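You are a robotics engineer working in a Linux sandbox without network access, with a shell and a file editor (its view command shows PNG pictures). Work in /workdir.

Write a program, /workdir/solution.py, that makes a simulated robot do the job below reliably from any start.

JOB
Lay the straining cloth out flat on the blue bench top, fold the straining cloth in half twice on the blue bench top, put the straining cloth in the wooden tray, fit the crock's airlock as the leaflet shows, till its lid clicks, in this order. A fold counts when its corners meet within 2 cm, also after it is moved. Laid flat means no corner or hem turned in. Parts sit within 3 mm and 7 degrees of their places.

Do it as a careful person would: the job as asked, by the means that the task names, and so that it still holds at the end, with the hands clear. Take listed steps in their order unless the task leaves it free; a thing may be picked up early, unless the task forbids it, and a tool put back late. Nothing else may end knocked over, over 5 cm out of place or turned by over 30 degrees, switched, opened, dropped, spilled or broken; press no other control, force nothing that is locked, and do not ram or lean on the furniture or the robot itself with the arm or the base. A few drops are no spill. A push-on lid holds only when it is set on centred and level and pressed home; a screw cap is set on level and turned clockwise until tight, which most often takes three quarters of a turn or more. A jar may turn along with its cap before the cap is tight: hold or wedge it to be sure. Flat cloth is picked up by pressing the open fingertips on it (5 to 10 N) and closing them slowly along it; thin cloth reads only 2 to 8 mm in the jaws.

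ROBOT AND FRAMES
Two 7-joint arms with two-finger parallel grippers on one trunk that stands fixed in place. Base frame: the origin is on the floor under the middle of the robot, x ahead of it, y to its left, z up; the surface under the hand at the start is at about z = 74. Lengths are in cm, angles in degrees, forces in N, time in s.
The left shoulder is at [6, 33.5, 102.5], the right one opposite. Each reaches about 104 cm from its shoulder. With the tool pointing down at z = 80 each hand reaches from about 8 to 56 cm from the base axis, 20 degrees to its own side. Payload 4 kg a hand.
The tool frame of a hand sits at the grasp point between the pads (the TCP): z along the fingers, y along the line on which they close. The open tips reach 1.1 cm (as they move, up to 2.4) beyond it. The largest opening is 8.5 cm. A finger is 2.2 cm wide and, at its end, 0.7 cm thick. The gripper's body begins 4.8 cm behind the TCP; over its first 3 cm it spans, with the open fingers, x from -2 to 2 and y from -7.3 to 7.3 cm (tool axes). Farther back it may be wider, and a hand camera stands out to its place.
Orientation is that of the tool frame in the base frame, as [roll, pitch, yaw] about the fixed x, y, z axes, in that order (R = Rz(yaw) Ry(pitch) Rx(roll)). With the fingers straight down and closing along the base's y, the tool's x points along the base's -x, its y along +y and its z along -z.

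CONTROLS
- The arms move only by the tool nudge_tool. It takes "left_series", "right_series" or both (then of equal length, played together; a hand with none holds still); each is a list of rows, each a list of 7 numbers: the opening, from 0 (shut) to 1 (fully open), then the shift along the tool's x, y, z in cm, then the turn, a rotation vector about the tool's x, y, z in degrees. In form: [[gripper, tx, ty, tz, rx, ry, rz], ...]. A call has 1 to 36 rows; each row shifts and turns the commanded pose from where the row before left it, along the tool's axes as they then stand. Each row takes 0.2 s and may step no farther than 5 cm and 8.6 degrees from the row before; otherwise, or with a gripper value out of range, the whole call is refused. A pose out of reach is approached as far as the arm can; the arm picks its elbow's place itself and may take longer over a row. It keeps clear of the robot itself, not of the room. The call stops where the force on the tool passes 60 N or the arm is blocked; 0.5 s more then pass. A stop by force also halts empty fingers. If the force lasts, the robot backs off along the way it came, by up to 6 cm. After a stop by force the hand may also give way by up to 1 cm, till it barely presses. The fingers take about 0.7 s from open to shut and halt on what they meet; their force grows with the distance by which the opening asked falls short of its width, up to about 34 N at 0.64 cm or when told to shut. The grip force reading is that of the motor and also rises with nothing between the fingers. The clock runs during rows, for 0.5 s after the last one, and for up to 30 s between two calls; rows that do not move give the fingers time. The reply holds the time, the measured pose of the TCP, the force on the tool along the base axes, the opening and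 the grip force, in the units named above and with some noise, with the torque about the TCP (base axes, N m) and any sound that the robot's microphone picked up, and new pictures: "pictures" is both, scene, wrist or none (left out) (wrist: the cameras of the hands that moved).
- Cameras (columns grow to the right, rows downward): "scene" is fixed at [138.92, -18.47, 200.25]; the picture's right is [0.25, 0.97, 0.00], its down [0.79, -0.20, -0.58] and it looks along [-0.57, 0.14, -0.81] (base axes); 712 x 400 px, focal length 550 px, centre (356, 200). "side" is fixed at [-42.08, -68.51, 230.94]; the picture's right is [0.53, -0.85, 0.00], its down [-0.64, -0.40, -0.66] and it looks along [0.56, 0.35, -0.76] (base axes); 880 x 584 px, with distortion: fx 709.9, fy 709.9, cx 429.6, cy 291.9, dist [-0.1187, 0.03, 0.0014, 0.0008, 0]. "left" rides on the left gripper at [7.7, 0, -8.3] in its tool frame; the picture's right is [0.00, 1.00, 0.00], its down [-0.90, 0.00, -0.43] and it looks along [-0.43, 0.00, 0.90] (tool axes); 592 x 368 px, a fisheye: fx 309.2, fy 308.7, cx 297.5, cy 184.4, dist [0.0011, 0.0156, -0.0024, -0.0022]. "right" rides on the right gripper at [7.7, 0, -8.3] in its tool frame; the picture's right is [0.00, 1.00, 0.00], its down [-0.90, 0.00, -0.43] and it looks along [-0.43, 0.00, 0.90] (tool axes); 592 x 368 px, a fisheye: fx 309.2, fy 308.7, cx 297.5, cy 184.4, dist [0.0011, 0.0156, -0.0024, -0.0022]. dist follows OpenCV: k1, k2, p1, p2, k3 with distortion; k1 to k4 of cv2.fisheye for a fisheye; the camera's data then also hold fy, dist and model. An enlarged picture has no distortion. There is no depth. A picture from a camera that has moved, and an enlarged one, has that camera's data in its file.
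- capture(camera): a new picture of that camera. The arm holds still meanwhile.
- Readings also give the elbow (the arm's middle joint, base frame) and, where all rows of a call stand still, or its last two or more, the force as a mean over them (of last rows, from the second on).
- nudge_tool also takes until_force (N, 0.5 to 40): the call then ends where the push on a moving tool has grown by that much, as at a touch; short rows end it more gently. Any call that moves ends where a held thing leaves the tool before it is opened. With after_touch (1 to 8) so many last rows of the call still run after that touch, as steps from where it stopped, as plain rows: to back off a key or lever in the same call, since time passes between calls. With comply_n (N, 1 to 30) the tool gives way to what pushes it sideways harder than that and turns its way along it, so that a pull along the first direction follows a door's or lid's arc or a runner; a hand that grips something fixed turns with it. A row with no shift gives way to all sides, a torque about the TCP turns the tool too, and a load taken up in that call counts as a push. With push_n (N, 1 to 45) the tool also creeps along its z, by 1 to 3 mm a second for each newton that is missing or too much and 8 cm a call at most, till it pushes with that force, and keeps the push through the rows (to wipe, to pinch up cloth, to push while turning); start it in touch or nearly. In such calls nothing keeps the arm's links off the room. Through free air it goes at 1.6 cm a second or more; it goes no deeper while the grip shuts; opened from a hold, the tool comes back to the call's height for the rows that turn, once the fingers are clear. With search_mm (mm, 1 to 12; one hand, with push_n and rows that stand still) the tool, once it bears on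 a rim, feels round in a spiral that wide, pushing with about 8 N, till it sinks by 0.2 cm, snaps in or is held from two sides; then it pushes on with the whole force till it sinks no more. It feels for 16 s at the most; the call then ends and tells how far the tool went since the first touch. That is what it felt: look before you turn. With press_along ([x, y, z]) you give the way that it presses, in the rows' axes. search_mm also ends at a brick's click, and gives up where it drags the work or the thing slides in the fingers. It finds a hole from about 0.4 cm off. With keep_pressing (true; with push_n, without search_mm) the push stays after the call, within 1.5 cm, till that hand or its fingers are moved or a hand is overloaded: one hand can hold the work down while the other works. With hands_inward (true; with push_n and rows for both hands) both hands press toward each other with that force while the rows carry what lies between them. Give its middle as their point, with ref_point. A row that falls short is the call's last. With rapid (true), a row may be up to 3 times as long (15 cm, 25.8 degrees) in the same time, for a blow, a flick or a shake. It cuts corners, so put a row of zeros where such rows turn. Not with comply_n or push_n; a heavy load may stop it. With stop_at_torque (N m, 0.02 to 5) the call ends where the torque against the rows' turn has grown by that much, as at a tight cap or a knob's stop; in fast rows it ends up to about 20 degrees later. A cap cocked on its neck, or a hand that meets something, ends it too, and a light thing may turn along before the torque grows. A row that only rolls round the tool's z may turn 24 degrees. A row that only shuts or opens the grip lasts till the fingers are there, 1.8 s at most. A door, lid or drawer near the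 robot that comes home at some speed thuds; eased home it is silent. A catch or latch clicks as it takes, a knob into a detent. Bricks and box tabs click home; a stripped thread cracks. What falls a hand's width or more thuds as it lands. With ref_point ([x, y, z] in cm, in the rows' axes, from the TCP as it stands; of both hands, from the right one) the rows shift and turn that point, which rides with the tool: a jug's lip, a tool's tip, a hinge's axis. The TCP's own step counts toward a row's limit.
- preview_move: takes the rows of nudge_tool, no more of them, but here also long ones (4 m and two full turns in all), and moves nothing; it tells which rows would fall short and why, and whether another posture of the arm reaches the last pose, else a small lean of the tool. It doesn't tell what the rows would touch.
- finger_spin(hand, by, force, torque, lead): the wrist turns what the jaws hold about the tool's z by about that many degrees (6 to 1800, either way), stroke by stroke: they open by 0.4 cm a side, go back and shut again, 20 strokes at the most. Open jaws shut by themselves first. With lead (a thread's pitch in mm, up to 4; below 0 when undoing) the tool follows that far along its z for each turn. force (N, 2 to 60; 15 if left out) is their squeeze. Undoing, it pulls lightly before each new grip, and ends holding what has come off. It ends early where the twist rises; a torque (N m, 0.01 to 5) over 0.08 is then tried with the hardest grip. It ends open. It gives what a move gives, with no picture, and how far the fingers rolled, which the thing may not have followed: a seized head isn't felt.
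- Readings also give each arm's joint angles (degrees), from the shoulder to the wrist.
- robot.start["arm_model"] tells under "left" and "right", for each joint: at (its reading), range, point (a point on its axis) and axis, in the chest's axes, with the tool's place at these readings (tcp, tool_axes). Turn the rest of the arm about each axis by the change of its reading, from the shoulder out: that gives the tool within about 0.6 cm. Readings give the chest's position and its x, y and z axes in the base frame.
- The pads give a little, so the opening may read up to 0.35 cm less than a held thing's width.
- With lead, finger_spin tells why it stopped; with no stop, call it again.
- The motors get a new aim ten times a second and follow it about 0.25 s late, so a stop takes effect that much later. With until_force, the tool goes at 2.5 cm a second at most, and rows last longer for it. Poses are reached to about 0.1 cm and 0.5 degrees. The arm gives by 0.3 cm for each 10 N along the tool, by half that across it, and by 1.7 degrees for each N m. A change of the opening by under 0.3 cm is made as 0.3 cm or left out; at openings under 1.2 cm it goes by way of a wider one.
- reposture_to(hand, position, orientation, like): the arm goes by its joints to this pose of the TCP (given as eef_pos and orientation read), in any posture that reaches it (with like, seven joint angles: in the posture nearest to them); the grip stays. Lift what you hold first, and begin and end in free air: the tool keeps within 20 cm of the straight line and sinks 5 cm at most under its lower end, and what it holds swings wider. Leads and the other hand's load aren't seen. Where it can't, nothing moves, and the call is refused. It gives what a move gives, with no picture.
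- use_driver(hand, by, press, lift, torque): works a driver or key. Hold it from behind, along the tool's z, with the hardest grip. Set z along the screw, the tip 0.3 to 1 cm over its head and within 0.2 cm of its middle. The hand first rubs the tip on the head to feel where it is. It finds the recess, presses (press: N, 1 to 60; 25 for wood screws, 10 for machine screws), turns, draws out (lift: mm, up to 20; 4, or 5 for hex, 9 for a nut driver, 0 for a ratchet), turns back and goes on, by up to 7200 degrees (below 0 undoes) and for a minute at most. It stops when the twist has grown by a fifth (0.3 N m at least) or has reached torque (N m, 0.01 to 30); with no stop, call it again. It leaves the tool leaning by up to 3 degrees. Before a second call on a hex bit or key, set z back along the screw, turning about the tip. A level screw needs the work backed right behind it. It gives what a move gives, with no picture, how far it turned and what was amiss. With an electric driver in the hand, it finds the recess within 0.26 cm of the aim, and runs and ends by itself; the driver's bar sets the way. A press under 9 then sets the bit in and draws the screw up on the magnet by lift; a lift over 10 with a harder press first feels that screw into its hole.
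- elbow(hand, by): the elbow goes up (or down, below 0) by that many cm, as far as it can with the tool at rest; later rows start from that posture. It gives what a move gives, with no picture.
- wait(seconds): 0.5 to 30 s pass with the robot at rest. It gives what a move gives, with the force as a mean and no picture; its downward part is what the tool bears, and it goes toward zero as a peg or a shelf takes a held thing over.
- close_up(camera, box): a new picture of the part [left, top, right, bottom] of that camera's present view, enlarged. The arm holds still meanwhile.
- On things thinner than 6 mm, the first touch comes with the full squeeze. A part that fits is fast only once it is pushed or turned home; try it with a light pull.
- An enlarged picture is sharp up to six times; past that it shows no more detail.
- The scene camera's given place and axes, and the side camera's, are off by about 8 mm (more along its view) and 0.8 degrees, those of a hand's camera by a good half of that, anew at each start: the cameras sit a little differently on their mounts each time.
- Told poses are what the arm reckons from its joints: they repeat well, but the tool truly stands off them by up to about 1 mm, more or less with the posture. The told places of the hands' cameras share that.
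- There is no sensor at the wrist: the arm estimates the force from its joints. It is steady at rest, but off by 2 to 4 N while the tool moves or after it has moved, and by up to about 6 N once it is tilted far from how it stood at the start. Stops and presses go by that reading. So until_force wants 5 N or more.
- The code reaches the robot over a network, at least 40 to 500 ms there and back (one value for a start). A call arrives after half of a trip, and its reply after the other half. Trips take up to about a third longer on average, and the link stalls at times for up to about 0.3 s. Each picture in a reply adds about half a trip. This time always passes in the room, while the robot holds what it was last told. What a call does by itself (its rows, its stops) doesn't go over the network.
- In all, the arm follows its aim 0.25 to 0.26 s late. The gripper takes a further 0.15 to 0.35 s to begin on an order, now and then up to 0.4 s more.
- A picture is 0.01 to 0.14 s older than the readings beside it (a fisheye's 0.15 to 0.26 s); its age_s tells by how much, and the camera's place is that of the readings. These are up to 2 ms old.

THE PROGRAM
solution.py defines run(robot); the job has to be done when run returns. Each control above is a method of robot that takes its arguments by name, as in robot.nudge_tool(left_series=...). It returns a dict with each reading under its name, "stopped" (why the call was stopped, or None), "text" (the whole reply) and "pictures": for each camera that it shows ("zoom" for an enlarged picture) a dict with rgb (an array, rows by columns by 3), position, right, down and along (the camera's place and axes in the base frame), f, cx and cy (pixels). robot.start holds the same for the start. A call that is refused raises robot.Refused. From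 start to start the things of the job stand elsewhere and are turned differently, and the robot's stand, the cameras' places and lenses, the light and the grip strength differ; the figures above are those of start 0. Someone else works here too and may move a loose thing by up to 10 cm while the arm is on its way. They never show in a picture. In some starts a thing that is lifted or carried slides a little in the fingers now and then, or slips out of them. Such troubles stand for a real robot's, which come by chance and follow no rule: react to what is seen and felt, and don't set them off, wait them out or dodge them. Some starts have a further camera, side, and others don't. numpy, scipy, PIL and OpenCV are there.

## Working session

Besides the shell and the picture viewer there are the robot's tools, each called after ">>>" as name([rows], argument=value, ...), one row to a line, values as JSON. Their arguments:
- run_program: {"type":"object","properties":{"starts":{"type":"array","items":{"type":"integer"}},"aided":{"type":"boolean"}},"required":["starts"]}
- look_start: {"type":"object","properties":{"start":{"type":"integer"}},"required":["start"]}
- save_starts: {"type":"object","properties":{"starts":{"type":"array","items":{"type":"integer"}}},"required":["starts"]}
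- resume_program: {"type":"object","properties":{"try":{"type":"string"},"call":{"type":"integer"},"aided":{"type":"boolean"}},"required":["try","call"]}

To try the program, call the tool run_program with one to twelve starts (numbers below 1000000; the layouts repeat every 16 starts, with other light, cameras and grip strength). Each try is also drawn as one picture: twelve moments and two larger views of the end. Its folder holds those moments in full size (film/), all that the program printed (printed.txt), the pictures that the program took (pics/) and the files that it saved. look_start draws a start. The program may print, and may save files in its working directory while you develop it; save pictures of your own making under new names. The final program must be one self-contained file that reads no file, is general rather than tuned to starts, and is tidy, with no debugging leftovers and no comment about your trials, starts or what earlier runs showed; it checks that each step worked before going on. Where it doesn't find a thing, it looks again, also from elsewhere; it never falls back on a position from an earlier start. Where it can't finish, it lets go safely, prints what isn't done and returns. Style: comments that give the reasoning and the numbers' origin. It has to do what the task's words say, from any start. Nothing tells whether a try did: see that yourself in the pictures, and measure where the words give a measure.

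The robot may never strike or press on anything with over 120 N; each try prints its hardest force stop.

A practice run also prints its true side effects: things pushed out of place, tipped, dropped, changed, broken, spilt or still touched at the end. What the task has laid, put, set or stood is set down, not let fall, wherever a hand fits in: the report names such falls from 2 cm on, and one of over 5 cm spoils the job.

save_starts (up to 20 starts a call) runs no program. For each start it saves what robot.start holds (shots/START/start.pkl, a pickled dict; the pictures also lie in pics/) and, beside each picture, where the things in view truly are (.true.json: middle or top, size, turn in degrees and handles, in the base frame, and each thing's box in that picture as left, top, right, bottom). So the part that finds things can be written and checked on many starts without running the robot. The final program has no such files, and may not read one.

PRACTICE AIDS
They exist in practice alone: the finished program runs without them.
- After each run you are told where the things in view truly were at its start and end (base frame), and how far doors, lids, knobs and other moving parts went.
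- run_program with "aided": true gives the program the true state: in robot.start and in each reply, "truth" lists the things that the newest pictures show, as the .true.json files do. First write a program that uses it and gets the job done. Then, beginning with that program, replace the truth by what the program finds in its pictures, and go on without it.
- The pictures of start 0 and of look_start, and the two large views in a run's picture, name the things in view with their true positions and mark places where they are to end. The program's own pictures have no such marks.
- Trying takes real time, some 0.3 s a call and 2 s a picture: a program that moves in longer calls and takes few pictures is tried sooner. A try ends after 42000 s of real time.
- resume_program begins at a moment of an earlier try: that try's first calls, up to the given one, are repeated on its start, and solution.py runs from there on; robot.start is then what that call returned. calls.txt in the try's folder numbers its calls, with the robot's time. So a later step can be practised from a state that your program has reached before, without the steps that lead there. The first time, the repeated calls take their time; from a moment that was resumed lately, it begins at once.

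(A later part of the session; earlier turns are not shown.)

```bash
cd /workdir; ls; wc -l src/*; cat src/a_geom.py src/b_arms.py
```

```text
__pycache__
chk.py
cm.py
dev
dv.py
ed.py
ikfit.py
kin.py
lg.sh
log.txt
mk.sh
mock.py
mock2.py
mont.py
pics
r.sh
runs
shots
show.py
sl.py
solution.py
src
src_015
st.py
start0
sum7.py
t1.py
t2.py
t3.py
t4.py
t5.py
t6.py
t7.py
t8.py
t9.py
v
   221 src/a_geom.py
   155 src/b_arms.py
   197 src/c_see.py
   143 src/d_find.py
    44 src/e_circle.py
   117 src/f_cloth_see.py
   142 src/g_site.py
   503 src/h_cloth.py
   368 src/i_airlock.py
    46 src/j_run.py
  1936 total
"""Lay the straining cloth flat, fold it twice, put it in the tray, then fit the crock's airlock.

Everything is found with the two hand cameras. Lengths are in cm, angles in degrees, forces in N, all in the
base frame. "Near" and "far" are as the robot sees them.
"""
import math
from collections import namedtuple

import cv2
import numpy as np
from scipy import ndimage as ndi
from scipy.cluster.hierarchy import fcluster, linkage
from scipy.optimize import least_squares, minimize
from scipy.spatial.transform import Rotation as Rot

HANDS = ('left', 'right')
SIDE = {'left': 1, 'right': -1}
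AHEAD, LEFT, UP = np.eye(3)

# From the robot's description.
TOP = 74.0                              # the bench top
OPEN = 8.5                              # largest opening
TIP = 2.4                               # shut fingertips beyond the tool point
FINGER_HALF, FINGER_THICK = 1.1, 0.7
CAMERA = np.array([7.7, 0, -8.3])       # hand camera in the tool frame
CAMERA_TILT = 25.5                      # its axis against the fingers
# From the arm model: the wrist lies 31 cm behind the tool point, and the elbow's range keeps it between 24 and
# 73.5 cm from the shoulder. A few cm are kept in hand at either end.
WRIST, NEAREST, FARTHEST = 31.0, 29.0, 69.0
UPPER_ARM, FOREARM = 42.0, 31.4


class Trouble(Exception):
    """A step did not do what it should."""


# ------------------------------------------------------------------------------------------------ geometry

def unit(v):
    v = np.asarray(v, float)
    return v / (np.linalg.norm(v) + 1e-9)


def distance(a, b):
    return np.linalg.norm(np.asarray(a) - np.asarray(b), axis=-1)


def heading(angle):
    return np.array([math.cos(math.radians(angle)), math.sin(math.radians(angle))])


def angle_of(v):
    return math.degrees(math.atan2(v[1], v[0]))


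def wrap(angle, period=360):
    return (angle + period / 2) % period - period / 2


def across(v):
    """v turned a quarter to the left."""
    return np.array([-v[1], v[0]])


def turned(axis, angle):
    return Rot.from_rotvec(unit(axis) * angle, degrees=True).as_matrix()


def spun(points, angle):
    return np.asarray(points) @ turned(UP, angle)[:2, :2].T


def angle_between(R0, R1):
    return math.degrees(Rot.from_matrix(R0.T @ R1).magnitude())


def grid(reach, step):
    """Offsets that fill a square."""
    line = np.arange(-reach, reach + step / 2, step)
    return np.stack(np.meshgrid(line, line), -1).reshape(-1, 2)


# ---------------------------------------------------------------------------------------------- hand poses

# A waypoint: tool point, tool axes, opening and least number of rows. None keeps what there is.
Way = namedtuple('Way', 'p R gap rows', defaults=(None, None, None, 1))


def shoulder(hand):
    return np.array([6, 33.5 * SIDE[hand], 102.5])


def downward(azimuth=0.0, lean=0.0):
    """Fingers down, the camera toward the azimuth, and the fingers leaning that way too."""
    return turned(UP, azimuth) @ turned(LEFT, -lean) @ np.diag([1.0, -1, -1])


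def sideways(hand, dip, roll=0.0, toe=0.0):
    """Fingers toward the other hand, dip below level and toe toward the far side.

    At roll 0 the pads face up and down and the camera is on the far side; rolling to -180 takes it round
    underneath, the way that the edge of a cloth turns as it is folded away from the robot.
    """
    s = SIDE[hand]
    return turned(UP, s * toe) @ turned(AHEAD, s * (dip - 90)) @ downward(-s * roll)


def swing_and_roll(hand, R):
    """R as a swing of the fingers from straight down and a roll about them, which follows the last joint."""
    axis = np.cross(-UP, R[:, 2])
    swing = unit(axis) * math.degrees(math.atan2(np.linalg.norm(axis), -R[2, 2]))
    azimuth = angle_of(Rot.from_rotvec(-swing, degrees=True).apply(R[:, 0]))
    return np.r_[swing, wrap(-SIDE[hand] * azimuth + 22) - 22]


def from_swing_and_roll(hand, turn):
    return Rot.from_rotvec(turn[:3], degrees=True).as_matrix() @ downward(-SIDE[hand] * turn[3])


def tip_length(gap):
    """The fingers move on a linkage: 2.4 cm beyond the tool point when shut, 1.1 when open."""
    return np.interp(gap, [0, 2.6, 4.24, 6.45, OPEN], [TIP, 2.38, 2.22, 1.79, 1.09])


def tip_at(tip, R, gap=None, rows=1):
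    """The waypoint at which the fingers, when shut, end at tip."""
    return Way(np.asarray(tip, float) - TIP * R[:, 2], R, gap, rows)


def above(xy, height, R, gap=0.0):
    """The waypoint with the middle of the fingertips over xy and their lowest edge so high over the bench."""
    lowest = FINGER_HALF * abs(R[2, 0]) + (gap / 2 + FINGER_THICK) * abs(R[2, 1])
    return Way(np.r_[xy, TOP + height + lowest] - tip_length(gap) * R[:, 2], R, gap)


def touching(xy, height, R, gap=0.0):
    """As above, but with that end of leaning fingertips over xy which touches first."""
    return above(xy + R[:2, 0] * FINGER_HALF * np.clip(R[2, 0] / 0.1, -1, 1), height, R, gap)


def arm_at(hand, way):
    """From the shoulder to the wrist, and how far the upper arm leans from upright with the elbow at its highest."""
    reach = way.p - WRIST * way.R[:, 2] - shoulder(hand)
    span = np.linalg.norm(reach)
    return reach, math.acos(reach[2] / span) - math.acos(min(1, (UPPER_ARM ** 2 + span ** 2 - FOREARM ** 2)
                                                             / (2 * UPPER_ARM * span)))


def strain(hand, way):
    """By about how many cm the arm would have to stretch or fold too far, or bring the wrist in too near.

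    The upper arm has to lean forward by 8 degrees: where it stands upright, the shoulder's joints line up and swing.
    """
    reach, lean = arm_at(hand, way)
    span = np.linalg.norm(reach)
    return max(0.0, span - FARTHEST, NEAREST - span, (math.radians(8) - lean) * UPPER_ARM)


def wrist_at(hand, way):
    """How far the wrist is bent and rolled. Its limits are 117 and 175 degrees."""
    reach, lean = arm_at(hand, way)
    x, y, z = unit(reach - UPPER_ARM * (unit(reach * (1, 1, 0)) * math.sin(lean) + UP * math.cos(lean))) @ way.R
    return math.degrees(math.acos(z)), abs(angle_of((x, y)))


def cramp(hand, way):
    """By how many degrees the wrist comes too near to its limits, or to being straight, where it flips."""
    bend, roll = wrist_at(hand, way)
    return max(0, bend - 100, 18 - bend) + max(0, roll - 140) * min(1, bend / 40)


def dipped(hand, pose, dip):
    """pose(dip), or with the fingers as much steeper as the wrist needs."""
    return min((pose(dip + more) for more in range(0, 31, 3)), key=lambda way: max(110, wrist_at(hand, way)[0]))


def eased(hand, way):
    """The waypoint, moved level toward the shoulder or away from it as far as the arm needs."""
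    inward = unit((shoulder(hand) - way.p + WRIST * way.R[:, 2]) * (1, 1, 0))
    return min((way._replace(p=way.p + inward * k) for k in sorted(range(-10, 25), key=abs)),
               key=lambda each: strain(hand, each))


def within_reach(hand, tip, R, toward=None):
    """R, with the fingers leaned away from the shoulder, or in a given direction, as little as reaches tip."""
    axis = np.cross(np.asarray(tip) - shoulder(hand) if toward is None else toward, UP)
    for lean in range(0, 57, 2):
        leaned = turned(axis, lean) @ R
        if distance(tip - (TIP + WRIST) * leaned[:, 2], shoulder(hand)) < FARTHEST:
            break
    return leaned


def hand_balls(way):
    """Centres and radii of balls that cover fingers, linkage, body, wrist and cameras."""
    gap = way.gap or 0.0
    tip = tip_length(gap)
    finger = [(gap / 2 + 0.3, tip - 0.8, 1.1), (gap / 2 + 0.6, tip - 2.5, 1.3), (gap / 2 + 1.3, tip - 4.5, 1.7),
              (3.6 + gap * 0.2, -5.0, 2.0), (3.6 + gap * 0.2, -7.0, 2.1)]
    balls = np.array([(0, s * y, z, r) for s in (1, -1) for y, z, r in finger]
                     + [(0, 0, -9, 4.0), (0, 0, -13, 4.5), (0, 0, -18, 4.7), (0, 0, -24, 4.7), (0, 0, -30, 5.0),
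                        (8.2, 0, -9.0, 2.6), (5.5, 2.5, -15.5, 2.6), (5.5, -2.5, -15.5, 2.6)])
    return way.p + balls[:, :3] @ way.R.T, balls[:, 3]


def clearance(way, posts):
    """Least gap between a hand and upright cylinders (x, y, radius, top)."""
    centres, radii = hand_balls(way)
    least = 99.0
    for x, y, radius, top in posts:
        beside, over = distance(centres[:, :2], (x, y)) - radius, centres[:, 2] - top
        gaps = np.where((beside > 0) & (over > 0), np.hypot(beside, over), np.maximum(beside, over))
        least = min(least, (gaps - radii).min())
    return least


def hands_apart(one, other):
    (a, ra), (b, rb) = hand_balls(one), hand_balls(other)
    return (distance(a[:, None], b[None]) - ra[:, None] - rb[None]).min()


# -------------------------------------------------------------------------------------------------- motion

class Arms:
    """Turns waypoints in the base frame into the rows of nudge_tool, and keeps track of what was commanded."""

    # Above the crock and out of the other hand's way.
    REST = {hand: Way(np.array([49.0, 31 * SIDE[hand], 102]), downward(), OPEN) for hand in HANDS}

    def __init__(self, robot):
        self.robot, self.last = robot, robot.start
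        self.opening = {hand: min(OPEN, self.gap(hand)) for hand in HANDS}
        self.p, self.R, self.turn = {}, {}, {}
        for hand in HANDS:
            self.aim_from(hand, *self.pose(hand)[:2], roll=self.joints(hand)[6])

    def pose(self, hand):
        R = Rot.from_euler('xyz', self.last[hand + '_orientation'], degrees=True).as_matrix()
        return Way(np.array(self.last[hand + '_eef_pos'], float), R, self.gap(hand))

    def joints(self, hand):
        return np.array(self.last[hand + '_joint angles'], float)

    def gap(self, hand):
        return self.last[hand + '_finger_gap']

    def tip(self, hand):
        return self.p[hand] + TIP * self.R[hand][:, 2]

    def aim_from(self, hand, p, R, roll=None):
        """Take p and R as the commanded pose, with the roll that is nearest to the one so far."""
        turn = swing_and_roll(hand, R)
        roll = self.turn[hand][3] if roll is None else roll
        turn[3] = roll + wrap(turn[3] - roll)
        self.p[hand], self.R[hand], self.turn[hand] = p, R, turn

    def shifted(self, hand, by, gap=None, rows=1):
        return Way(self.p[hand] + by, None, gap, rows)

    def raised(self, hand, z):
        rise = z - self.p[hand][2]
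        return Way(eased(hand, Way(self.p[hand] + rise * UP, self.R[hand])).p) if rise > 0 else None

    def rows_to(self, ways, step):
        """Rows that take each hand straight to its waypoint, all hands arriving together."""
        ends, count = {}, 1
        for hand, way in ways.items():
            p = self.p[hand] if way.p is None else way.p
            turn = self.turn[hand] if way.R is None else swing_and_roll(hand, way.R)
            tenths = [from_swing_and_roll(hand, each) for each in np.linspace(self.turn[hand], turn, 11)]
            angle = 10 * max(map(angle_between, tenths, tenths[1:]))        # a row may turn 8.6 degrees
            count = max(count, way.rows, math.ceil(distance(p, self.p[hand]) / step), math.ceil(angle / 8.3))
            ends[hand] = (p, turn)
        rows = {hand: [] for hand in ways}
        for hand, (p, turn) in ends.items():
            if ways[hand].gap is not None:
                self.opening[hand] = float(np.clip(ways[hand].gap, 0, OPEN))
            for each in np.linspace(self.turn[hand], turn, count + 1)[1:]:
                R = from_swing_and_roll(hand, each)
                rotation = Rot.from_matrix(self.R[hand].T @ R).as_rotvec(degrees=True)
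                row = np.r_[self.opening[hand] / OPEN, self.R[hand].T @ (p - self.p[hand]) / count, rotation]
                rows[hand].append(row.tolist())
                self.R[hand] = R
            self.p[hand], self.turn[hand] = p, turn
        return rows

    def play(self, plan, step=4.8, **options):
        """Play a list of waypoints for each hand. Returns why the move ended early, if it did."""
        rows = {hand: [] for hand in plan}
        for ways in zip(*plan.values()):
            if any(ways):
                for hand, more in self.rows_to({hand: way or Way() for hand, way in zip(plan, ways)}, step).items():
                    rows[hand] += more
        count = len(next(iter(rows.values())))
        if not count:
            return None
        size = math.ceil(count / math.ceil(count / 36))
        for first in range(0, count, size):
            series = {hand + '_series': rows[hand][first:first + size] for hand in plan}
            self.last = self.robot.nudge_tool(**series, **options)
            stopped = self.last['stopped'] or ('out of reach' if 'out of reach' in self.last['text'] else None)
            if stopped:
                break
        if stopped or 'push_n' in options:
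            for hand in plan:
                p, R = self.pose(hand)[:2]
                # Along the tool the arm gives 0.3 cm for 10 N, and the pads a little more.
                give = 0.04 * (R[:, 2] @ self.last[hand + '_contact_force']) if 'push_n' in options else 0.0
                steady = angle_between(R, self.R[hand]) < 3
                self.aim_from(hand, p - give * R[:, 2], self.R[hand] if steady else R,
                              roll=None if steady else self.joints(hand)[6] - 40)
        return stopped

    def go(self, plan, step=4.8, within=0.6):
        """A move through free air, checked against the readings and corrected."""
        stopped = self.play(plan, step)
        aims = {hand: Way(self.p[hand], self.R[hand]) for hand in plan}
        for attempt in range(4):
            if stopped:
                raise Trouble('a move was stopped: ' + stopped[:80])
            errors = {hand: max(distance(self.pose(hand).p, aim.p),
                                angle_between(self.pose(hand).R, aim.R) * within / 1.5)
                      for hand, aim in aims.items()}
            off = [hand for hand in plan if errors[hand] > within]
            if not off:
                return
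            if attempt == 3 or attempt and max(errors.values()) > 3:
                break
            if attempt:                                 # the first time, the arm may just be late
                for hand in off:
                    self.aim_from(hand, *self.pose(hand)[:2])
            stopped = self.play({hand: [aims[hand]] for hand in off}, min(step, 3))
        for hand in off:
            self.aim_from(hand, *self.pose(hand)[:2])
        if max(errors.values()) > 1.5:
            raise Trouble('the %s hand did not get where it should' % off[0])

    def lift_elbow(self, hand, beyond):
        """Elbows drift down and out, toward the wall, as the hands turn. The third joint tells how far."""
        if abs(self.joints(hand)[2]) > beyond:
            try:
                self.last = self.robot.elbow(hand=hand, by=30)
            except self.robot.Refused:
                pass

    def flipped(self, hand):
        """Whether shoulder or wrist have gone over into a posture with less room."""
        q = self.joints(hand)
        return q[1] < 0 or q[5] < 0 or abs(q[2]) > 70

    def rest(self, hands=HANDS):
        """Up and back to the resting place, with the elbow up and the wrist bent down."""
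        def way_home(hand):                             # a flipped arm would swing its elbow out on the way
            return [self.raised(hand, 98), None if self.flipped(hand) else self.REST[hand]]

        if self.play({hand: way_home(hand) for hand in hands}):
            for hand in hands:
                self.play({hand: way_home(hand)})
        for hand in hands:
            rest = self.REST[hand]
            if self.flipped(hand) or distance(self.pose(hand).p, rest.p) > 3:
                orientation = Rot.from_matrix(rest.R).as_euler('xyz', degrees=True).tolist()
                self.last = self.robot.reposture_to(hand=hand, position=rest.p.tolist(), orientation=orientation,
                                                    like=[0, 20, 0, 85, 0, 75, 0])
                self.aim_from(hand, *self.pose(hand)[:2], roll=0)
            self.lift_elbow(hand, 35)

    def squeeze(self, hands):
        """On thin cloth the fingers often halt with a weak grip; easing them and shutting again gives the full one."""
        for _ in range(3):
            weak = [hand for hand in hands if self.last[hand + '_gripper_force'] < 18]
            if weak:
                self.play({hand: [Way(gap=max(0.33, self.gap(hand) + 0.08), rows=3), Way(gap=0, rows=3)]
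                           for hand in weak})
```

```bash
cd /workdir; cat src/c_see.py src/d_find.py
```

```text
# ------------------------------------------------------------------------------------------------- cameras

class Picture:
    """A picture taken from a hand's pose, the camera moved by its mount's error (shift and turn, tool frame)."""

    def __init__(self, data, pose, error=np.zeros(6)):
        self.data, self.rgb, self.pose = data, data['rgb'], pose
        self.position = np.asarray(data['position']) + pose.R @ error[:3]
        axes = np.c_[data['right'], data['down'], data['along']]
        self.axes = Rot.from_rotvec(pose.R @ error[3:], degrees=True).as_matrix() @ axes

    def project(self, points):
        x, y, z = np.moveaxis((np.asarray(points) - self.position) @ self.axes, -1, 0)
        data = self.data
        if data.get('model') == 'fisheye':
            radius = np.hypot(x, y) + 1e-9
            angle = np.arctan2(radius, z)
            scale = angle * (1 + sum(k * angle ** (2 * n + 2) for n, k in enumerate(data['dist']))) / radius
        else:
            scale = 1 / np.maximum(z, 1e-3)
        return np.stack([data['cx'] + data['f'] * x * scale, data['cy'] + data.get('fy', data['f']) * y * scale], -1)

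    def on_level(self, points, z):
        """Where points seem to lie if they are taken to be at the height z."""
        rays = np.asarray(points) - self.position
        return self.position[:2] + rays[..., :2] * (z - self.position[2]) / rays[..., 2:]


def sample(image, rows, columns):
    return ndi.map_coordinates(image, [rows, columns], order=1, mode='nearest')


def mount_error(data, pose):
    """The error of a hand camera's told place, from where the pads of the open fingers show in its picture.

    Work is done close to the fingers, and there this leaves less than 1 mm.
    """
    # Outline of a pad in the tool frame: outer front edge, tip, inner edge of the tip, inner back edge. The
    # tip's front corner is rounded, so the outline runs a quarter of a cm inside the pad's full width.
    corners = np.array([(0.84, 5.11, 0.35), (0.84, 5.11, 1.05), (0.84, 4.26, 1.05), (-1.1, 4.26, 1.05),
                        (-1.1, 4.26, -2.5)])
    points, ahead = [], []
    for s in (1, -1):
        for a, b, count in zip(corners * (1, s, 1), corners[1:] * (1, s, 1), (4, 6, 12, 16)):
            points += [a + (b - a) * k for k in np.linspace(0.2, 0.8, count)]
            ahead += [unit(b - a) * 0.05 * s] * count
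    R, told = pose.R, Picture(data, pose)
    points = pose.p + np.array(points) @ R.T
    along = told.project(points + np.array(ahead) @ R.T) - told.project(points)
    outward = np.c_[-along[:, 1], along[:, 0]] / np.linalg.norm(along, axis=1)[:, None]
    light = cv2.GaussianBlur(data['rgb'].max(2).astype(np.float32) + 15, (0, 0), 0.8)

    def brightening(image, pixels, width):
        outer, inner = pixels + outward * width, pixels - outward * width
        return sample(image, outer[..., 1], outer[..., 0]) - sample(image, inner[..., 1], inner[..., 0])

    # A coarse search over shifts of three times the stated error, then a fit to the edges themselves.
    best, error = -1, None
    for depth in np.arange(-1.6, 1.61, 0.2):
        shifts = np.c_[grid(1.3, 0.07), np.full(len(grid(1.3, 0.07)), depth)] @ told.axes.T
        scores = np.clip(brightening(np.log(light), told.project(points - shifts[:, None]), 2.5), -0.3, 0.4).mean(1)
        if scores.max() > best:
            best, error = scores.max(), np.r_[R.T @ shifts[scores.argmax()], 0, 0, 0]
    for reach in (4, 3):
        pixels = Picture(data, pose, error).project(points)
        steps = np.arange(-reach, reach + 0.01, 0.1)
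        rise = brightening(light, pixels + steps[:, None, None] * outward, 0.7)
        edges, clear = pixels + steps[rise.argmax(0), None] * outward, rise.max(0) > 8

        def misfit(e):
            off = ((Picture(data, pose, e).project(points) - edges) * outward).sum(1)
            return np.r_[off * clear, e / 0.33]         # the mounts are good to about 0.33 cm and degrees an axis

        error = least_squares(misfit, error, loss='soft_l1').x
    return error


def disk(radius):
    return cv2.getStructuringElement(cv2.MORPH_ELLIPSE, (2 * round(radius) + 1,) * 2)


def largest(mask):
    labels, count = ndi.label(mask)
    return labels == np.bincount(labels[mask]).argmax() if count else mask


class Plan:
    """A picture seen from straight above, as if everything in it lay at the height z."""

    def __init__(self, picture, centre, half, z=TOP, density=10):
        self.picture, self.z, self.density = picture, z, density
        self.origin = np.asarray(centre[:2], float) - half
        rows, columns = (np.ones(2) * half * 2 * density).astype(int)
        self.points = self.place(np.stack(np.mgrid[:rows, :columns], -1))
        points = np.dstack([self.points, np.full((rows, columns), z)])
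        pixels = picture.project(points).astype(np.float32)
        self.rgb = cv2.remap(picture.rgb, pixels[..., 0], pixels[..., 1], cv2.INTER_LINEAR,
                             borderMode=cv2.BORDER_REPLICATE)
        self.seen = ((pixels > 1) & (pixels < np.array(picture.rgb.shape[1::-1]) - 2)).all(2)
        rays = (points - picture.position) / distance(points, picture.position)[..., None]
        for ball, radius in list(zip(*hand_balls(picture.pose)))[:10]:      # the hand's own fingers
            self.seen &= rays @ unit(ball - picture.position) < math.cos(radius / distance(ball, picture.position))
        # Colours are log ratios, which shade doesn't change, and the bench's blue takes out the camera's cast:
        # against white it has 0.28 more blue and 0.18 more green than red.
        light = np.log(cv2.GaussianBlur(self.rgb.astype(np.float32), (0, 0), 0.8) + 3)
        ratios = light[..., :1] - light[..., [2, 1]]
        blue = (ratios[..., 0] < -0.12) & self.seen
        cast = np.median(ratios[blue], 0) + (0.28, 0.18) if blue.mean() > 0.05 else (0, 0)
        self.warm, self.red = np.moveaxis(ratios - cast, -1, 0)
        self.hue, self.strength = np.degrees(np.arctan2(self.red, self.warm)), np.hypot(self.red, self.warm)
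        self.light = light.max(2) - (np.median(light.max(2)[blue]) if blue.any() else light.mean())

    def place(self, cells):
        return self.origin + np.asarray(cells) / self.density

    def at(self, layer, points):
        cells = (np.asarray(points) - self.origin) * self.density
        return sample(layer.astype(np.float32), cells[..., 0], cells[..., 1])

    def coloured(self, hues, least):
        return (self.hue > hues[0]) & (self.hue < hues[1]) & (self.strength > least) & self.seen

    def bench(self):
        return (self.warm < -0.08) & (self.red > -0.42) & (self.light > -0.8) & self.seen

    def morph(self, mask, operation, radius):
        return cv2.morphologyEx(mask.astype(np.uint8), operation, disk(radius * self.density)) > 0

    def rim(self, mask):
        contours = cv2.findContours(mask.astype(np.uint8), cv2.RETR_EXTERNAL, cv2.CHAIN_APPROX_NONE)[0]
        return self.place(max(contours, key=len)[:, 0, ::-1])

    def hidden_by(self, posts):
        """What upright cylinders (x, y, radius, top) cover in this view."""
        mask = np.zeros(self.seen.shape, np.uint8)
        for x, y, radius, top in posts:
            rings = [np.r_[(x, y) + radius * heading(a), z] for a in range(0, 360, 30) for z in (TOP, top)]
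            cells = (self.picture.on_level(rings, self.z) - self.origin) * self.density
            cv2.fillConvexPoly(mask, cv2.convexHull(cells[:, ::-1].round().astype(np.int32)), 1)
        return mask > 0


class Eyes:
    """The two hand cameras."""

    def __init__(self, arms):
        self.arms = arms
        self.error = {hand: np.zeros(6) for hand in HANDS}
        # Whole pictures with the fingers wide open.
        self.plain = {hand: [Picture(arms.robot.start['pictures'][hand], arms.pose(hand))] for hand in HANDS}

    def viewpoint(self, hand, position, azimuth=0.0, lean=CAMERA_TILT):
        """The waypoint that puts the camera at position. Where it stays short of that, it leans toward there."""
        R = downward(azimuth, lean)
        camera = eased(hand, Way(position - R @ CAMERA, R)).p + R @ CAMERA
        short = (position - camera)[:2] @ heading(azimuth)
        R = downward(azimuth, lean + math.degrees(math.atan2(short, camera[2] - TOP)))
        return eased(hand, Way(camera - R @ CAMERA, R, OPEN))

    def aim(self, ways):
        """Go up, over to the waypoints, and let the arms come to rest: a picture is up to 0.26 s old."""
        arms = self.arms
        for last_go in (False, True):
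            try:
                arms.go({hand: [arms.raised(hand, 100), way, Way()] for hand, way in ways.items()})
                if last_go or not any(map(arms.flipped, ways)):
                    return
            except Trouble:
                if last_go:
                    raise
            arms.rest(list(ways))

    def whole(self, hand):
        data = self.arms.robot.capture(camera=hand)['pictures'][hand]
        picture = Picture(data, self.arms.pose(hand), self.error[hand])
        if picture.pose.gap > OPEN - 0.1:
            self.plain[hand].append(picture)
        return picture

    def calibrate(self, hand):
        """Returns the pictures taken so far, corrected. In their mean the background fades and the fingers stay."""
        last, mean = self.plain[hand][-1], np.mean([each.rgb for each in self.plain[hand]], 0)
        self.error[hand] = mount_error(dict(last.data, rgb=mean), last.pose)
        self.plain[hand] = [Picture(each.data, each.pose, self.error[hand]) for each in self.plain[hand]]
        return self.plain[hand][1:]

    def enlarged(self, hand, centre, half):
        """An enlarged picture of the level square around centre."""
        pose, earlier = self.arms.pose(hand), self.plain[hand][0]
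        square = np.asarray(centre) + np.c_[grid(half, half), np.zeros(9)]
        pixels = earlier.project(earlier.pose.p + (square - pose.p) @ pose.R @ earlier.pose.R.T)
        size = np.array(earlier.rgb.shape[1::-1])
        low = np.clip(pixels.min(0), 0, size - 40)
        box = np.r_[low, np.clip(pixels.max(0), low + 40, size)].astype(int)
        reply = self.arms.robot.close_up(camera=hand, box=box.tolist())
        return Picture(reply['pictures']['zoom'], pose, self.error[hand])

# ------------------------------------------------------------------------------------------ finding things

# Sizes as measured in the pictures. The bench stands square to the robot, with walls behind and on the left and
# the leaflet on its last third.
BENCH_LENGTH, BENCH_DEPTH, LEAFLET = 125.6, 69.6, 43.0
TRAY_SIDE, TRAY_WALL, TRAY_FLOOR, TRAY_TOP = 26.5, 0.8, 74.4, 77.5
NECK_TOP = 89.2

Bench = namedtuple('Bench', 'edge right left')          # x of the near edge, y of the two ends
Tray = namedtuple('Tray', 'centre angle size')          # size along the angle and across it

# Radius and height of what shows from above, its hues and their least strength. The cup is white.
Look = namedtuple('Look', 'radius height hues strength')
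LOOKS = {'crock': Look(5.5, 8.8, (16, 34), 0.35), 'ring': Look(2.75, 1.0, (-140, -50), 0.13),
         'lid': Look(2.05, 2.2, (33, 60), 0.4), 'block': Look(3.4, 3.0, (8, 28), 0.3),
         'bung': Look(1.75, 2.8, (24, 42), 0.6), 'cup': Look(1.7, 4.5, None, 0.45),
         'float': Look(0.9, 3.4, (-25, 16), 0.2)}


def border(plan, axis, sign):
    """About where the blue top begins, coming along an axis from below (sign 1) or above (-1), if that shows."""
    blue = largest(plan.morph(plan.bench(), cv2.MORPH_OPEN, 0.6))
    blue, seen, places = (np.moveaxis(layer, axis, 0)[::sign] for layer in (blue, plan.seen, plan.points[..., axis]))
    first, lines = blue.argmax(0), np.arange(blue.shape[1])
    usable = (first > 3) & seen[np.maximum(first - 3, 0), lines]
    if usable.sum() < 10 * plan.density:
        return None
    return sign * np.percentile(sign * places[first, lines][usable], 15)    # things and glare only hide the border


def find_bench(pictures):
    plans = [Plan(picture, picture.position, np.array([32, 55]), density=4) for picture in pictures]
    edges, ends = ([place for place in (border(plan, *way) for plan in plans) if place is not None]
                   for way in ((0, 1), (1, -1)))
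    if not edges or not ends:
        return None
    return Bench(np.median(edges), max(ends) - BENCH_LENGTH, max(ends))


def edge_near(picture, x, lines, reach):
    """x of the bench's edge: the sharpest change of colour near x along the given lines of y. None if unclear."""
    half = np.ptp(lines) / 2
    plan = Plan(picture, (x, min(lines) + half), np.array([reach, half]) + 0.3, density=20)
    change = np.linalg.norm(ndi.gaussian_filter(plan.rgb.astype(np.float32), (2, 4, 0), order=(1, 0, 0)), axis=2)
    columns = ((np.asarray(lines) - plan.origin[1]) * plan.density).astype(int)
    columns = columns[plan.seen[:, columns].all(0)]
    places = plan.points[change[:, columns].argmax(0), 0, 0]
    agreeing = abs(places[:, None] - places) < 0.15
    if len(places) < 8 or agreeing.sum(1).max() < 0.4 * len(places):
        return None
    return places[agreeing[agreeing.sum(1).argmax()]].mean()


def find_tray(picture, bench):
    """The tray, if the picture shows all four of its sides."""
    plan = Plan(picture, picture.position, 40, TRAY_TOP, 6)
    x, y = np.moveaxis(picture.on_level(np.dstack([plan.points, np.full(plan.seen.shape, TRAY_TOP)]), TOP), -1, 0)
    on_bench = (x > bench.edge + 0.7) & (x < bench.edge + BENCH_DEPTH - 0.7) & (y > bench.right + 0.7)
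    wood = plan.coloured((5, 31), 0.3) & on_bench
    wood = largest(plan.morph(plan.morph(wood, cv2.MORPH_CLOSE, 0.2), cv2.MORPH_OPEN, 0.4))
    if wood.sum() < 150 * plan.density ** 2:
        return None
    rim = plan.rim(wood)
    best = None
    for angle in np.arange(-45, 45, 0.5):
        # Each side is the line that most of the outline lies on, so cloth that touches the tray doesn't count.
        votes, sides = 0, []
        for places in spun(rim, -angle).T:
            bins = np.arange(places.min() - 1, places.max() + 1, 0.1)
            counts = ndi.gaussian_filter1d(np.histogram(places, bins)[0].astype(float), 2)
            spans = bins[None, :-1] - bins[:-1, None]
            pairs = np.sqrt(counts[:, None] * counts[None]) * (abs(spans - TRAY_SIDE - 0.7) < 2.2)
            votes += pairs.max()
            sides.append(bins[list(np.unravel_index(pairs.argmax(), pairs.shape))] + 0.05)
        if best is None or votes > best[0]:
            best = (votes, angle, np.array(sides))
    _, angle, sides = best
    # Of a wall that faces the camera, the outline shows the foot, which seems nearer to it than the rim.
    nadir, height = spun(picture.position[:2], -angle)[:, None], picture.position[2]
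    facing = (sides - nadir) * (1, -1) > 0
    sides = np.where(facing, nadir + (sides - nadir) * (height - TOP) / (height - TRAY_TOP), sides)
    size = sides[:, 1] - sides[:, 0]
    return Tray(spun(sides.mean(1), angle), angle, size) if abs(size - TRAY_SIDE).max() < 1.5 else None


def tray_posts(tray):
    offsets = [offset for offset in grid(1, 0.2) if abs(offset).max() > 0.9]
    return [(*(tray.centre + spun(offset * (tray.size / 2 - 0.8), tray.angle)), 1.2, TRAY_TOP) for offset in offsets]


def posts_of(things):
    """Upright cylinders (x, y, radius, top) round the things; the cup may be standing or lying."""
    shapes = {'crock': [(5.75, 85), (3.5, 87), (2.0, NECK_TOP)], 'cup': [(2.0, 81), (4.0, 77.4)],
              'block': [(4.4, 77)], 'float': [(0.9, 78)]}
    return [(*xy, radius, top) for name, xy in things.items()
            for radius, top in shapes.get(name, [(LOOKS[name].radius, TOP + LOOKS[name].height)])]


def coloured_like(plan, name):
    look = LOOKS[name]
    if look.hues is None:                               # warmer or lighter than the top round it, glare or not
        warmer, lighter = (layer - ndi.median_filter(layer[::4, ::4], 3 * plan.density).repeat(4, 0).repeat(4, 1)
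                           [:len(layer), :layer.shape[1]] for layer in (plan.warm, plan.light))
        return ((warmer > 0.12) | (lighter > 0.2)) & (plan.strength < look.strength)
    return plan.coloured(look.hues, look.strength)


def find_things(pictures, bench, known=(), skip=()):
    """Where the crock and the small things stand, as far as they show. known: posts of what isn't sought.

    Each is sought as a patch of its colour and size with blue top round it, at its own height so that the views
    agree; what has been found hides what lies behind it.
    """
    centre, half, density = (bench.edge + LEAFLET / 2 + 2, bench.left - 35), np.array([LEAFLET / 2 + 6, 37]), 5
    things, posts = {}, list(known)
    for name, look in LOOKS.items():
        if name in skip:
            continue
        plans = [Plan(picture, centre, half, TOP + look.height, density) for picture in pictures]
        shown = [plan.seen & ~plan.hidden_by(posts) for plan in plans]

        def share(masks, inner, outer):
            radii = np.hypot(*np.mgrid[-40:41, -40:41]) / density
            kernel = ((radii >= inner) & (radii <= outer)).astype(np.float32)
            part, whole = (cv2.filter2D(np.sum(layers, 0, dtype=np.float32), -1, kernel / kernel.sum())
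                           for layers in ([mask & each for mask, each in zip(masks, shown)], shown))
            return part / (whole + 0.15)

        own, blue = [coloured_like(plan, name) for plan in plans], [plan.bench() for plan in plans]
        hole = {'ring': 2.0, 'bung': 0.6}.get(name, 0)
        around = (look.radius + 1.2, look.radius + 2.4)
        score = share(own, hole, look.radius - 0.1) * (1 - share(own, *around)) * (0.3 + 0.7 * share(blue, *around))
        if hole:
            score *= 1 - share(own, 0, hole - 0.3) / 2
        x, y = np.moveaxis(plans[0].points, -1, 0)
        score *= (x > bench.edge) & (x < bench.edge + LEAFLET - 1) & (y < bench.left)
        if score.max() > 0.2:
            things[name] = plans[0].points[largest(score > 0.9 * score.max())].mean(0)
            posts.append((*things[name], look.radius + 0.8, posts_of({name: things[name]})[0][3]))
        print(name, round(float(score.max()), 2), end=' ')  #DEV
    return things
```

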